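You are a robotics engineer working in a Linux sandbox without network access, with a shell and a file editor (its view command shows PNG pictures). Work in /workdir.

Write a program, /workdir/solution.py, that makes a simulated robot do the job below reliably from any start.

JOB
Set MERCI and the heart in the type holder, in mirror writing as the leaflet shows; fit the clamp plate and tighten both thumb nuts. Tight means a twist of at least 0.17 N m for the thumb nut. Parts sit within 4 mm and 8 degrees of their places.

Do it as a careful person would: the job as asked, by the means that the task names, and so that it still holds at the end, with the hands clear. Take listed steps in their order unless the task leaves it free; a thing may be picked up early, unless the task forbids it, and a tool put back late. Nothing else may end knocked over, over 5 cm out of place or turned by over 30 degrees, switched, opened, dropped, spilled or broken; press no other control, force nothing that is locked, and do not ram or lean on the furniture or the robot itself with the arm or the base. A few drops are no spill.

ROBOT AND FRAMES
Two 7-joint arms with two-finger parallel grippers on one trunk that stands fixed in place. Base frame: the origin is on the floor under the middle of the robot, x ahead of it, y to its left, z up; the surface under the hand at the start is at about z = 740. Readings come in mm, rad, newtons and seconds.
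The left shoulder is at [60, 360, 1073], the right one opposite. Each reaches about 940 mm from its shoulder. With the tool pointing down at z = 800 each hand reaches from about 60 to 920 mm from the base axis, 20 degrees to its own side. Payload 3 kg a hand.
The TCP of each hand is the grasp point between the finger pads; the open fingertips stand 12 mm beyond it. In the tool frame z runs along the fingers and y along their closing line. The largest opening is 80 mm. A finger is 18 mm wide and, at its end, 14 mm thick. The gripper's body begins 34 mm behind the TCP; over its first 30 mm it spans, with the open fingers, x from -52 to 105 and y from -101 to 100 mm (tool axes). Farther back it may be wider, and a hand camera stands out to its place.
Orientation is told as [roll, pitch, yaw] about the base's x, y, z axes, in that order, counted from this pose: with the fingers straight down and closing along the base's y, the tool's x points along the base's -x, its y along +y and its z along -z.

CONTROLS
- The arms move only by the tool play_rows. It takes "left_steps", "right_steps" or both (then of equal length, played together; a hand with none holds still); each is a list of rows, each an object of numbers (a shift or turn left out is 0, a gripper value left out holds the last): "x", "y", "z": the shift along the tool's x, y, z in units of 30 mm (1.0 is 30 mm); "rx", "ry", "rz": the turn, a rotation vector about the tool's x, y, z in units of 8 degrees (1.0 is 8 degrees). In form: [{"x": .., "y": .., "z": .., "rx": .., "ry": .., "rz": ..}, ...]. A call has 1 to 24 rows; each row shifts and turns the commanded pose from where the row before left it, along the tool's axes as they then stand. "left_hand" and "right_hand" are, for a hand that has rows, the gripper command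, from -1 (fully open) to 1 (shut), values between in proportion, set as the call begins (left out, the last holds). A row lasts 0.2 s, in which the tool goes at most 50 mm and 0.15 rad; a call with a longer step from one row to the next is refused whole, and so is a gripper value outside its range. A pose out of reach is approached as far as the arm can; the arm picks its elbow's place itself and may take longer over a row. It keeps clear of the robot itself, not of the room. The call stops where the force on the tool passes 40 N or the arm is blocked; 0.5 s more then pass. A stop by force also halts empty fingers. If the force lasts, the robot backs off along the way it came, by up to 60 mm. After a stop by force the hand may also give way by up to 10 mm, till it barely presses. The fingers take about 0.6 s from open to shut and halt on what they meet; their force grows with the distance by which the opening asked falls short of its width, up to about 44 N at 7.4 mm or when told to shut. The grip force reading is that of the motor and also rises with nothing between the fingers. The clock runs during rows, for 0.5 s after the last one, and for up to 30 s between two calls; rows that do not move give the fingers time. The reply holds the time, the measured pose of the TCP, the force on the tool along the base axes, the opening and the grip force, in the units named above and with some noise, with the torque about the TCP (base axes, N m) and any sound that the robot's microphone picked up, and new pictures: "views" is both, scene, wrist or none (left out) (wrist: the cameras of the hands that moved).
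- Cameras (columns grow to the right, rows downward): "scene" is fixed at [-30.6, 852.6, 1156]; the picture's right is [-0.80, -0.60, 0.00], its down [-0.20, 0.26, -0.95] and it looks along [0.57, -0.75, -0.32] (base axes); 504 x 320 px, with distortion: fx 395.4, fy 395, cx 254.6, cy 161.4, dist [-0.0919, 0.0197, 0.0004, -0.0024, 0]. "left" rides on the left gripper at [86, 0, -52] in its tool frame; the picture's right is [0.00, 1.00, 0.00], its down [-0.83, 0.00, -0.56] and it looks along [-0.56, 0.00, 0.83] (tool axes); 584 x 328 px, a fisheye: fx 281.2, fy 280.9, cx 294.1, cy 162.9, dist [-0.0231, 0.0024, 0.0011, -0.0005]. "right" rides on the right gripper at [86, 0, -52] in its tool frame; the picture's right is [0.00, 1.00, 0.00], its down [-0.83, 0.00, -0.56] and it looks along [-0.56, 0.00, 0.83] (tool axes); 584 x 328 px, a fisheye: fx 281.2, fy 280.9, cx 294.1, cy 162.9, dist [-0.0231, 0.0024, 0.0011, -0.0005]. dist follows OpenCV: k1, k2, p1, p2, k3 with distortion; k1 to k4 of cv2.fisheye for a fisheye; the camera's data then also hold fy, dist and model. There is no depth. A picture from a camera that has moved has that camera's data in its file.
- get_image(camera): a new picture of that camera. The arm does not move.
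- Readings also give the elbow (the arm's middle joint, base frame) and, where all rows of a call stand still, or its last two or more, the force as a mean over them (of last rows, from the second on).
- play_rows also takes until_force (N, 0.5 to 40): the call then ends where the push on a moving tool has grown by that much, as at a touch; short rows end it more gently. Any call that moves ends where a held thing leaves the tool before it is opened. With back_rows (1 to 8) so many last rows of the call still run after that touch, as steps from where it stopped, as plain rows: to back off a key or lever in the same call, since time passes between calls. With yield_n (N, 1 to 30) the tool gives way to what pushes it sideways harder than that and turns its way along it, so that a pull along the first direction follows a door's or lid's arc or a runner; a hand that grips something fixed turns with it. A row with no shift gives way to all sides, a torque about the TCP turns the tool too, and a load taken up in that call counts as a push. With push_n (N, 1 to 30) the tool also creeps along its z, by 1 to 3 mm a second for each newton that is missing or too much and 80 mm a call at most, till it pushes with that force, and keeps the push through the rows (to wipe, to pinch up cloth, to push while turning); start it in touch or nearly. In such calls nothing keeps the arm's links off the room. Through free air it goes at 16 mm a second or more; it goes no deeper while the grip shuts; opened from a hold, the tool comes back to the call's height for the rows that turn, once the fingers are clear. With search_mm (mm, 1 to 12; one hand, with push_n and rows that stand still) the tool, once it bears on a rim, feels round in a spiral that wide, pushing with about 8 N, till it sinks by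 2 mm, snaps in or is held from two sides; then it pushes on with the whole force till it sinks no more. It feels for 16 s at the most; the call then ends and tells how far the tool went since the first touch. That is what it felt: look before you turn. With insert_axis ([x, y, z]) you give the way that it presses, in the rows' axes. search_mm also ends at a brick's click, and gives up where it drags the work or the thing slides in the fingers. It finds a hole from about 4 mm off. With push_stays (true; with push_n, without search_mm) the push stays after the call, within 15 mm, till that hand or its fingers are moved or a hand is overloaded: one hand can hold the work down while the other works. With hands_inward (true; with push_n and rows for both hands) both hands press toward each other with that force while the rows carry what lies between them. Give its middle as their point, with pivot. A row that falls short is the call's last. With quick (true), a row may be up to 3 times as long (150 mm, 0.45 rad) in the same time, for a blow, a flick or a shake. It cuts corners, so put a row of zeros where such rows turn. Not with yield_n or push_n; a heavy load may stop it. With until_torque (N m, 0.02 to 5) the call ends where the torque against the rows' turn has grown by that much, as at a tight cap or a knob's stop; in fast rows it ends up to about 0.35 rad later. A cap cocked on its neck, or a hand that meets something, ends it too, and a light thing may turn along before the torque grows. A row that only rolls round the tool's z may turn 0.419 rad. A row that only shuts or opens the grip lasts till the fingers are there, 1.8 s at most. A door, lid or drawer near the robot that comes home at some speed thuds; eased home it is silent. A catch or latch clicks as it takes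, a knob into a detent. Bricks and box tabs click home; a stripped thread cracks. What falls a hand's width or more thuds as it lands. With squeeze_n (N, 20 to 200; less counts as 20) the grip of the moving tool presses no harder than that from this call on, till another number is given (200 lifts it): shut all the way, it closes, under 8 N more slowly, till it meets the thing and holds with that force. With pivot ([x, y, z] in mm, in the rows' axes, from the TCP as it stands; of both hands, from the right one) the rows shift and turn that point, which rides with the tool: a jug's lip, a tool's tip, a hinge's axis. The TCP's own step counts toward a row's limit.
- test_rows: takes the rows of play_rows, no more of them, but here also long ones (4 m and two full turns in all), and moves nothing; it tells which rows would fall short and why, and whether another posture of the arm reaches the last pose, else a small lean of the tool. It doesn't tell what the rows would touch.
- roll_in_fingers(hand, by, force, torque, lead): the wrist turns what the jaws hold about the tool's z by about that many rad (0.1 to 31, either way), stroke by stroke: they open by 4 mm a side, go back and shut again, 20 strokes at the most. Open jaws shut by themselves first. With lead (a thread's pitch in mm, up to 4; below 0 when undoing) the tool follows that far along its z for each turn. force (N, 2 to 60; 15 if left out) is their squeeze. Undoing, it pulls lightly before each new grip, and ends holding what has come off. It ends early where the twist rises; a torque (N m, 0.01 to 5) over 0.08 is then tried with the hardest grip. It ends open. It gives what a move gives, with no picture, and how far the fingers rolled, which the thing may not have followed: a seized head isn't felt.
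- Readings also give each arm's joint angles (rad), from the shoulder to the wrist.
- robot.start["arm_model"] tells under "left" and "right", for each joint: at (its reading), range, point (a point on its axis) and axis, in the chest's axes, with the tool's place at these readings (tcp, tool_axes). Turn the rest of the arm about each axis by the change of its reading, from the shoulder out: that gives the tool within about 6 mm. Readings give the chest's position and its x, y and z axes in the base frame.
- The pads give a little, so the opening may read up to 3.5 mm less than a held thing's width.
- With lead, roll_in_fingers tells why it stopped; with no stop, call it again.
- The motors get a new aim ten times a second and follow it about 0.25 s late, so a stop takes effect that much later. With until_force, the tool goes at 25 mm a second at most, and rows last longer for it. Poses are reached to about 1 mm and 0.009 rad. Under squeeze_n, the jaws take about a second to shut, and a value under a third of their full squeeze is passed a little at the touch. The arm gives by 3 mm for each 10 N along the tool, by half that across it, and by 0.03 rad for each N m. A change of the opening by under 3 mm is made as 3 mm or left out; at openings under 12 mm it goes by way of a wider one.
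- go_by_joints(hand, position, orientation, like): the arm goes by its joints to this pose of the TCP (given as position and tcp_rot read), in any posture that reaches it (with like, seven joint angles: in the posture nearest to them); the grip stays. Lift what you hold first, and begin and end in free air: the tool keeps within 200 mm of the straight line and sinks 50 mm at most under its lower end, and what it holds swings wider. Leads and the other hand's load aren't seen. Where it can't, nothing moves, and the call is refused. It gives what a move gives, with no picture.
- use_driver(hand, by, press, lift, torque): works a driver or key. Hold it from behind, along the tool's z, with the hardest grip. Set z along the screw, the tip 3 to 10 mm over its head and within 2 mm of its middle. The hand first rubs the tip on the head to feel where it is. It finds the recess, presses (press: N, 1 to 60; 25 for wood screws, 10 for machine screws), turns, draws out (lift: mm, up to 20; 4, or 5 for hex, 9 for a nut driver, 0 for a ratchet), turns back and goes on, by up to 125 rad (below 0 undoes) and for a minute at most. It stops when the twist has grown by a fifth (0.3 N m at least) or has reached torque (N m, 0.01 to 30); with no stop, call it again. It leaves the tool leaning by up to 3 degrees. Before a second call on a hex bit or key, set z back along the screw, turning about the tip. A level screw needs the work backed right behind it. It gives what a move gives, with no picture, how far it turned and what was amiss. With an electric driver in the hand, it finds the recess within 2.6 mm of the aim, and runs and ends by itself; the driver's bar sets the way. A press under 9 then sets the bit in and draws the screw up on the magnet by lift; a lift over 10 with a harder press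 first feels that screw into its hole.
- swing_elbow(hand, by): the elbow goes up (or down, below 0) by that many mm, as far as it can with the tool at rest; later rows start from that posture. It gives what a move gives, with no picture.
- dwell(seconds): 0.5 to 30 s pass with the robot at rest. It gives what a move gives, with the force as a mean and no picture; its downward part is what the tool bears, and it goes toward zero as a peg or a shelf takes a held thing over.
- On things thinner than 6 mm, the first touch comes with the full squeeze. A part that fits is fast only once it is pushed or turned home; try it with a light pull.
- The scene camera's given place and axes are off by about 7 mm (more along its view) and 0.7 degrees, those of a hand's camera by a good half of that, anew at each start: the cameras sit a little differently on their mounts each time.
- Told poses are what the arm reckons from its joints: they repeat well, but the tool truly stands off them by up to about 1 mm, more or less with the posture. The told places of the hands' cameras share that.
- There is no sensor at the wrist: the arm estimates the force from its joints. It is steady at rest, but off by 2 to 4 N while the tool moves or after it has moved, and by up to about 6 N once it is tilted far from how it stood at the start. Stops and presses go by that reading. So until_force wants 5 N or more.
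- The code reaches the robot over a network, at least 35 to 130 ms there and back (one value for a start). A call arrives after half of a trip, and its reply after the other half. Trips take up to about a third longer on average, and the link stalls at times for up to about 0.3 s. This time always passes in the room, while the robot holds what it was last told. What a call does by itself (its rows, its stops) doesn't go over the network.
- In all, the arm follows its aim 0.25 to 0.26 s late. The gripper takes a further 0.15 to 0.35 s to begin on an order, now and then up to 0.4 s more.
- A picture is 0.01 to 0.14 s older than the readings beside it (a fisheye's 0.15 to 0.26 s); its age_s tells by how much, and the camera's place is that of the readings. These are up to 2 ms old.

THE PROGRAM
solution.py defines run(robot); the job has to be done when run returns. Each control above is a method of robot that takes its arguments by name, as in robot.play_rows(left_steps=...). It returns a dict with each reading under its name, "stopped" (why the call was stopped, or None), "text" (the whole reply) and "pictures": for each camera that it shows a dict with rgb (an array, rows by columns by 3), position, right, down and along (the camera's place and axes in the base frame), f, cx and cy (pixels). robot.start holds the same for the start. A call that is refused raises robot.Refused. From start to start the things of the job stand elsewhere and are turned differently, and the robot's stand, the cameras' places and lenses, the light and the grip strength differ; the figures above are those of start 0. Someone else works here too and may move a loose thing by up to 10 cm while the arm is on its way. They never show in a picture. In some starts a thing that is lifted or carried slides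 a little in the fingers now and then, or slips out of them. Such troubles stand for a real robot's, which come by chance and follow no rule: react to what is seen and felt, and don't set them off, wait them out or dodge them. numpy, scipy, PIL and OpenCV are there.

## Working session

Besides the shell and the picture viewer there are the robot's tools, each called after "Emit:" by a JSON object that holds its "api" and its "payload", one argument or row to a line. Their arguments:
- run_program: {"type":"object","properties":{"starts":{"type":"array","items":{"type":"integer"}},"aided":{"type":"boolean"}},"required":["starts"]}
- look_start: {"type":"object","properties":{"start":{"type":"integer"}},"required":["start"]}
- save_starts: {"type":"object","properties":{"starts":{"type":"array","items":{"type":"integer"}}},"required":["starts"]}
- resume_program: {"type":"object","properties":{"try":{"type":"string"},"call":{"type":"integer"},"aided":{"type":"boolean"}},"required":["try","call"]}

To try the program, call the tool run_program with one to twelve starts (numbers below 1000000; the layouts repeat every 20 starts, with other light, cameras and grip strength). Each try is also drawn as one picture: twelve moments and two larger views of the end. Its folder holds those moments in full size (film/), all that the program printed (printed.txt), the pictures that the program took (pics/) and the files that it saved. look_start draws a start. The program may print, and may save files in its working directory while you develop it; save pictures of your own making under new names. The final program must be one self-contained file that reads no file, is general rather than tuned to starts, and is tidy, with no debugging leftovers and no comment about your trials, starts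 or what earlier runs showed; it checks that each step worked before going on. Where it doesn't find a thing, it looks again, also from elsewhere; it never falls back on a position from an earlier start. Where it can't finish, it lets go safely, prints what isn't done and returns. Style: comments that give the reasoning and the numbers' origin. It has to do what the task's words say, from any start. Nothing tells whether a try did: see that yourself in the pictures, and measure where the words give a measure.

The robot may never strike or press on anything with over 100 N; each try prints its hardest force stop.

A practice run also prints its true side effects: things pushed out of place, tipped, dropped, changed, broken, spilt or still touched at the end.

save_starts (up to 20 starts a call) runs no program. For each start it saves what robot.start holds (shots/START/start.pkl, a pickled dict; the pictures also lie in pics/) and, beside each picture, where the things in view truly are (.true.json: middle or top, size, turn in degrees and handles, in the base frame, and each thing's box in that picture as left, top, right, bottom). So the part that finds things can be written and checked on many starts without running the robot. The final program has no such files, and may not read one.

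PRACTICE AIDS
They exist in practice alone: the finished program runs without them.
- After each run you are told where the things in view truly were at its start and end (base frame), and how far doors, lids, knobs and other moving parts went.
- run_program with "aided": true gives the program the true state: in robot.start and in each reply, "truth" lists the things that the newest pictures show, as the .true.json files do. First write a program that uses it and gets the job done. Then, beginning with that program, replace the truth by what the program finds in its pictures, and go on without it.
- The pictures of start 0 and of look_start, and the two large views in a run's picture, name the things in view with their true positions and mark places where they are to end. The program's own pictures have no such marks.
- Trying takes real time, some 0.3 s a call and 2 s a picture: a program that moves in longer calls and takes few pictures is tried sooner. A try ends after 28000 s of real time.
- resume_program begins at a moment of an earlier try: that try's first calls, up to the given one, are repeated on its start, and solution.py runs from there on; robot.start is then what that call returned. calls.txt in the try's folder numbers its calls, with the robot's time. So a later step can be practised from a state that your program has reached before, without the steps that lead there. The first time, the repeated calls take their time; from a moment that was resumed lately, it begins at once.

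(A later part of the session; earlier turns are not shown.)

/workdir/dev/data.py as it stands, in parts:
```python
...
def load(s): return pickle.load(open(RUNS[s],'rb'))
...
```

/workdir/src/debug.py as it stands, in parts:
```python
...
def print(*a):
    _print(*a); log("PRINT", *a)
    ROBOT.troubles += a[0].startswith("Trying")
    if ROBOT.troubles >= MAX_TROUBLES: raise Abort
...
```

View /workdir/pics/m1.png

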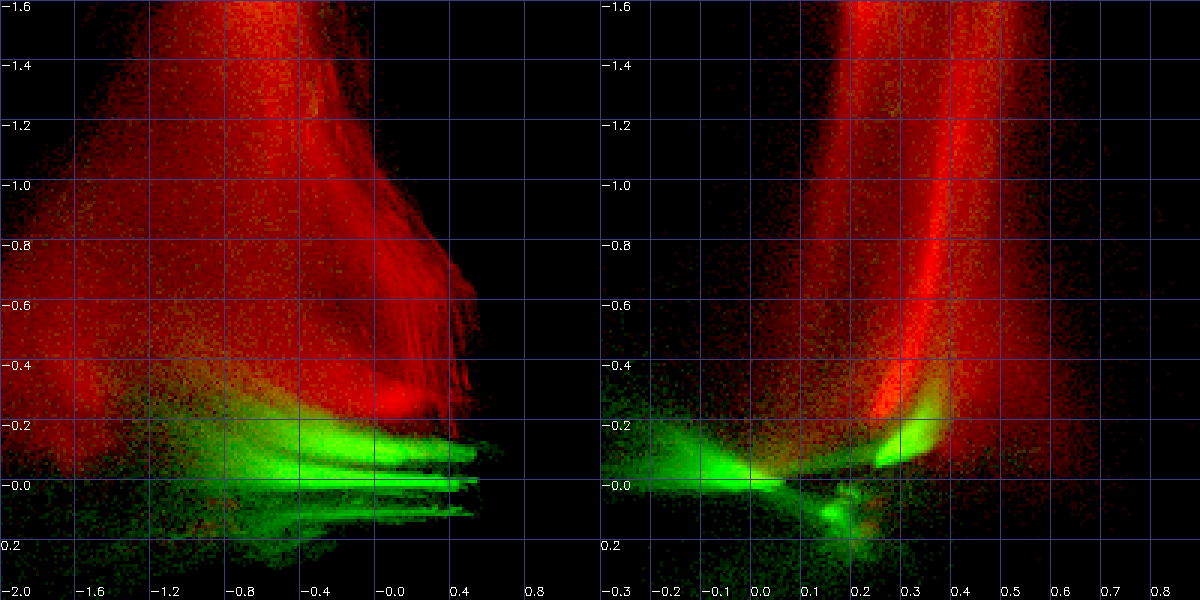

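```bash
cd /workdir/dev && cat > t49.py <<'E'
import pickle,numpy as np
IN,OUT=pickle.load(open('/tmp/col.pkl','rb'))
ramp=lambda v,a,b: np.clip((v-a)/(b-a),0,1)
def part(X,k,l0,b0,b1,d0,d1):
    l,r,b=X.T; table=ramp(r,0.12,0.05)*ramp(b,-0.5,-0.3)*ramp(l,-1.5,-1.2)
    y=ramp(b-k*np.clip(l-l0,-1,0),b0,b1)*(1-table)
    return np.maximum(y,ramp(l,d0,d1)*(1-table))
wood=OUT[(OUT[:,1]>0.22)&(OUT[:,2]>-0.5)&(OUT[:,2]<-0.02)]; sh=wood[wood[:,0]<-0.4]
print(len(wood),len(sh))
for a in [(0,0,-.17,-.27,-.7,-1.1),(0.2,0,-.15,-.25,-.7,-1.1),(0.3,0,-.15,-.25,-.7,-1.1),(0.3,-.1,-.15,-.25,-.7,-1.1),(0.3,-.1,-.15,-.25,-.85,-1.15),(0.3,-.1,-.15,-.25,-.95,-1.25),(0.4,-.2,-.15,-.25,-.85,-1.15),(0.3,-.1,-.15,-.22,-.85,-1.15),(0.25,0,-.13,-.22,-.85,-1.15)]:
    print(a,'miss %.4f false %.4f wood %.4f shade %.3f'%(1-part(IN,*a).mean(),part(OUT,*a).mean(),part(wood,*a).mean(),part(sh,*a).mean()))
E
python3 t49.py
```

```text
144726 15754
(0, 0, -0.17, -0.27, -0.7, -1.1) miss 0.0240 false 0.0235 wood 0.0376 shade 0.287
(0.2, 0, -0.15, -0.25, -0.7, -1.1) miss 0.0328 false 0.0168 wood 0.0137 shade 0.112
(0.3, 0, -0.15, -0.25, -0.7, -1.1) miss 0.0488 false 0.0159 wood 0.0106 shade 0.089
(0.3, -0.1, -0.15, -0.25, -0.7, -1.1) miss 0.0372 false 0.0165 wood 0.0126 shade 0.097
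(0.3, -0.1, -0.15, -0.25, -0.85, -1.15) miss 0.0406 false 0.0147 wood 0.0093 shade 0.066
(0.3, -0.1, -0.15, -0.25, -0.95, -1.25) miss 0.0442 false 0.0137 wood 0.0078 shade 0.053
(0.4, -0.2, -0.15, -0.25, -0.85, -1.15) miss 0.0416 false 0.0153 wood 0.0115 shade 0.062
(0.3, -0.1, -0.15, -0.22, -0.85, -1.15) miss 0.0320 false 0.0151 wood 0.0105 shade 0.072
(0.25, 0, -0.13, -0.22, -0.85, -1.15) miss 0.0306 false 0.0155 wood 0.0121 shade 0.080
```

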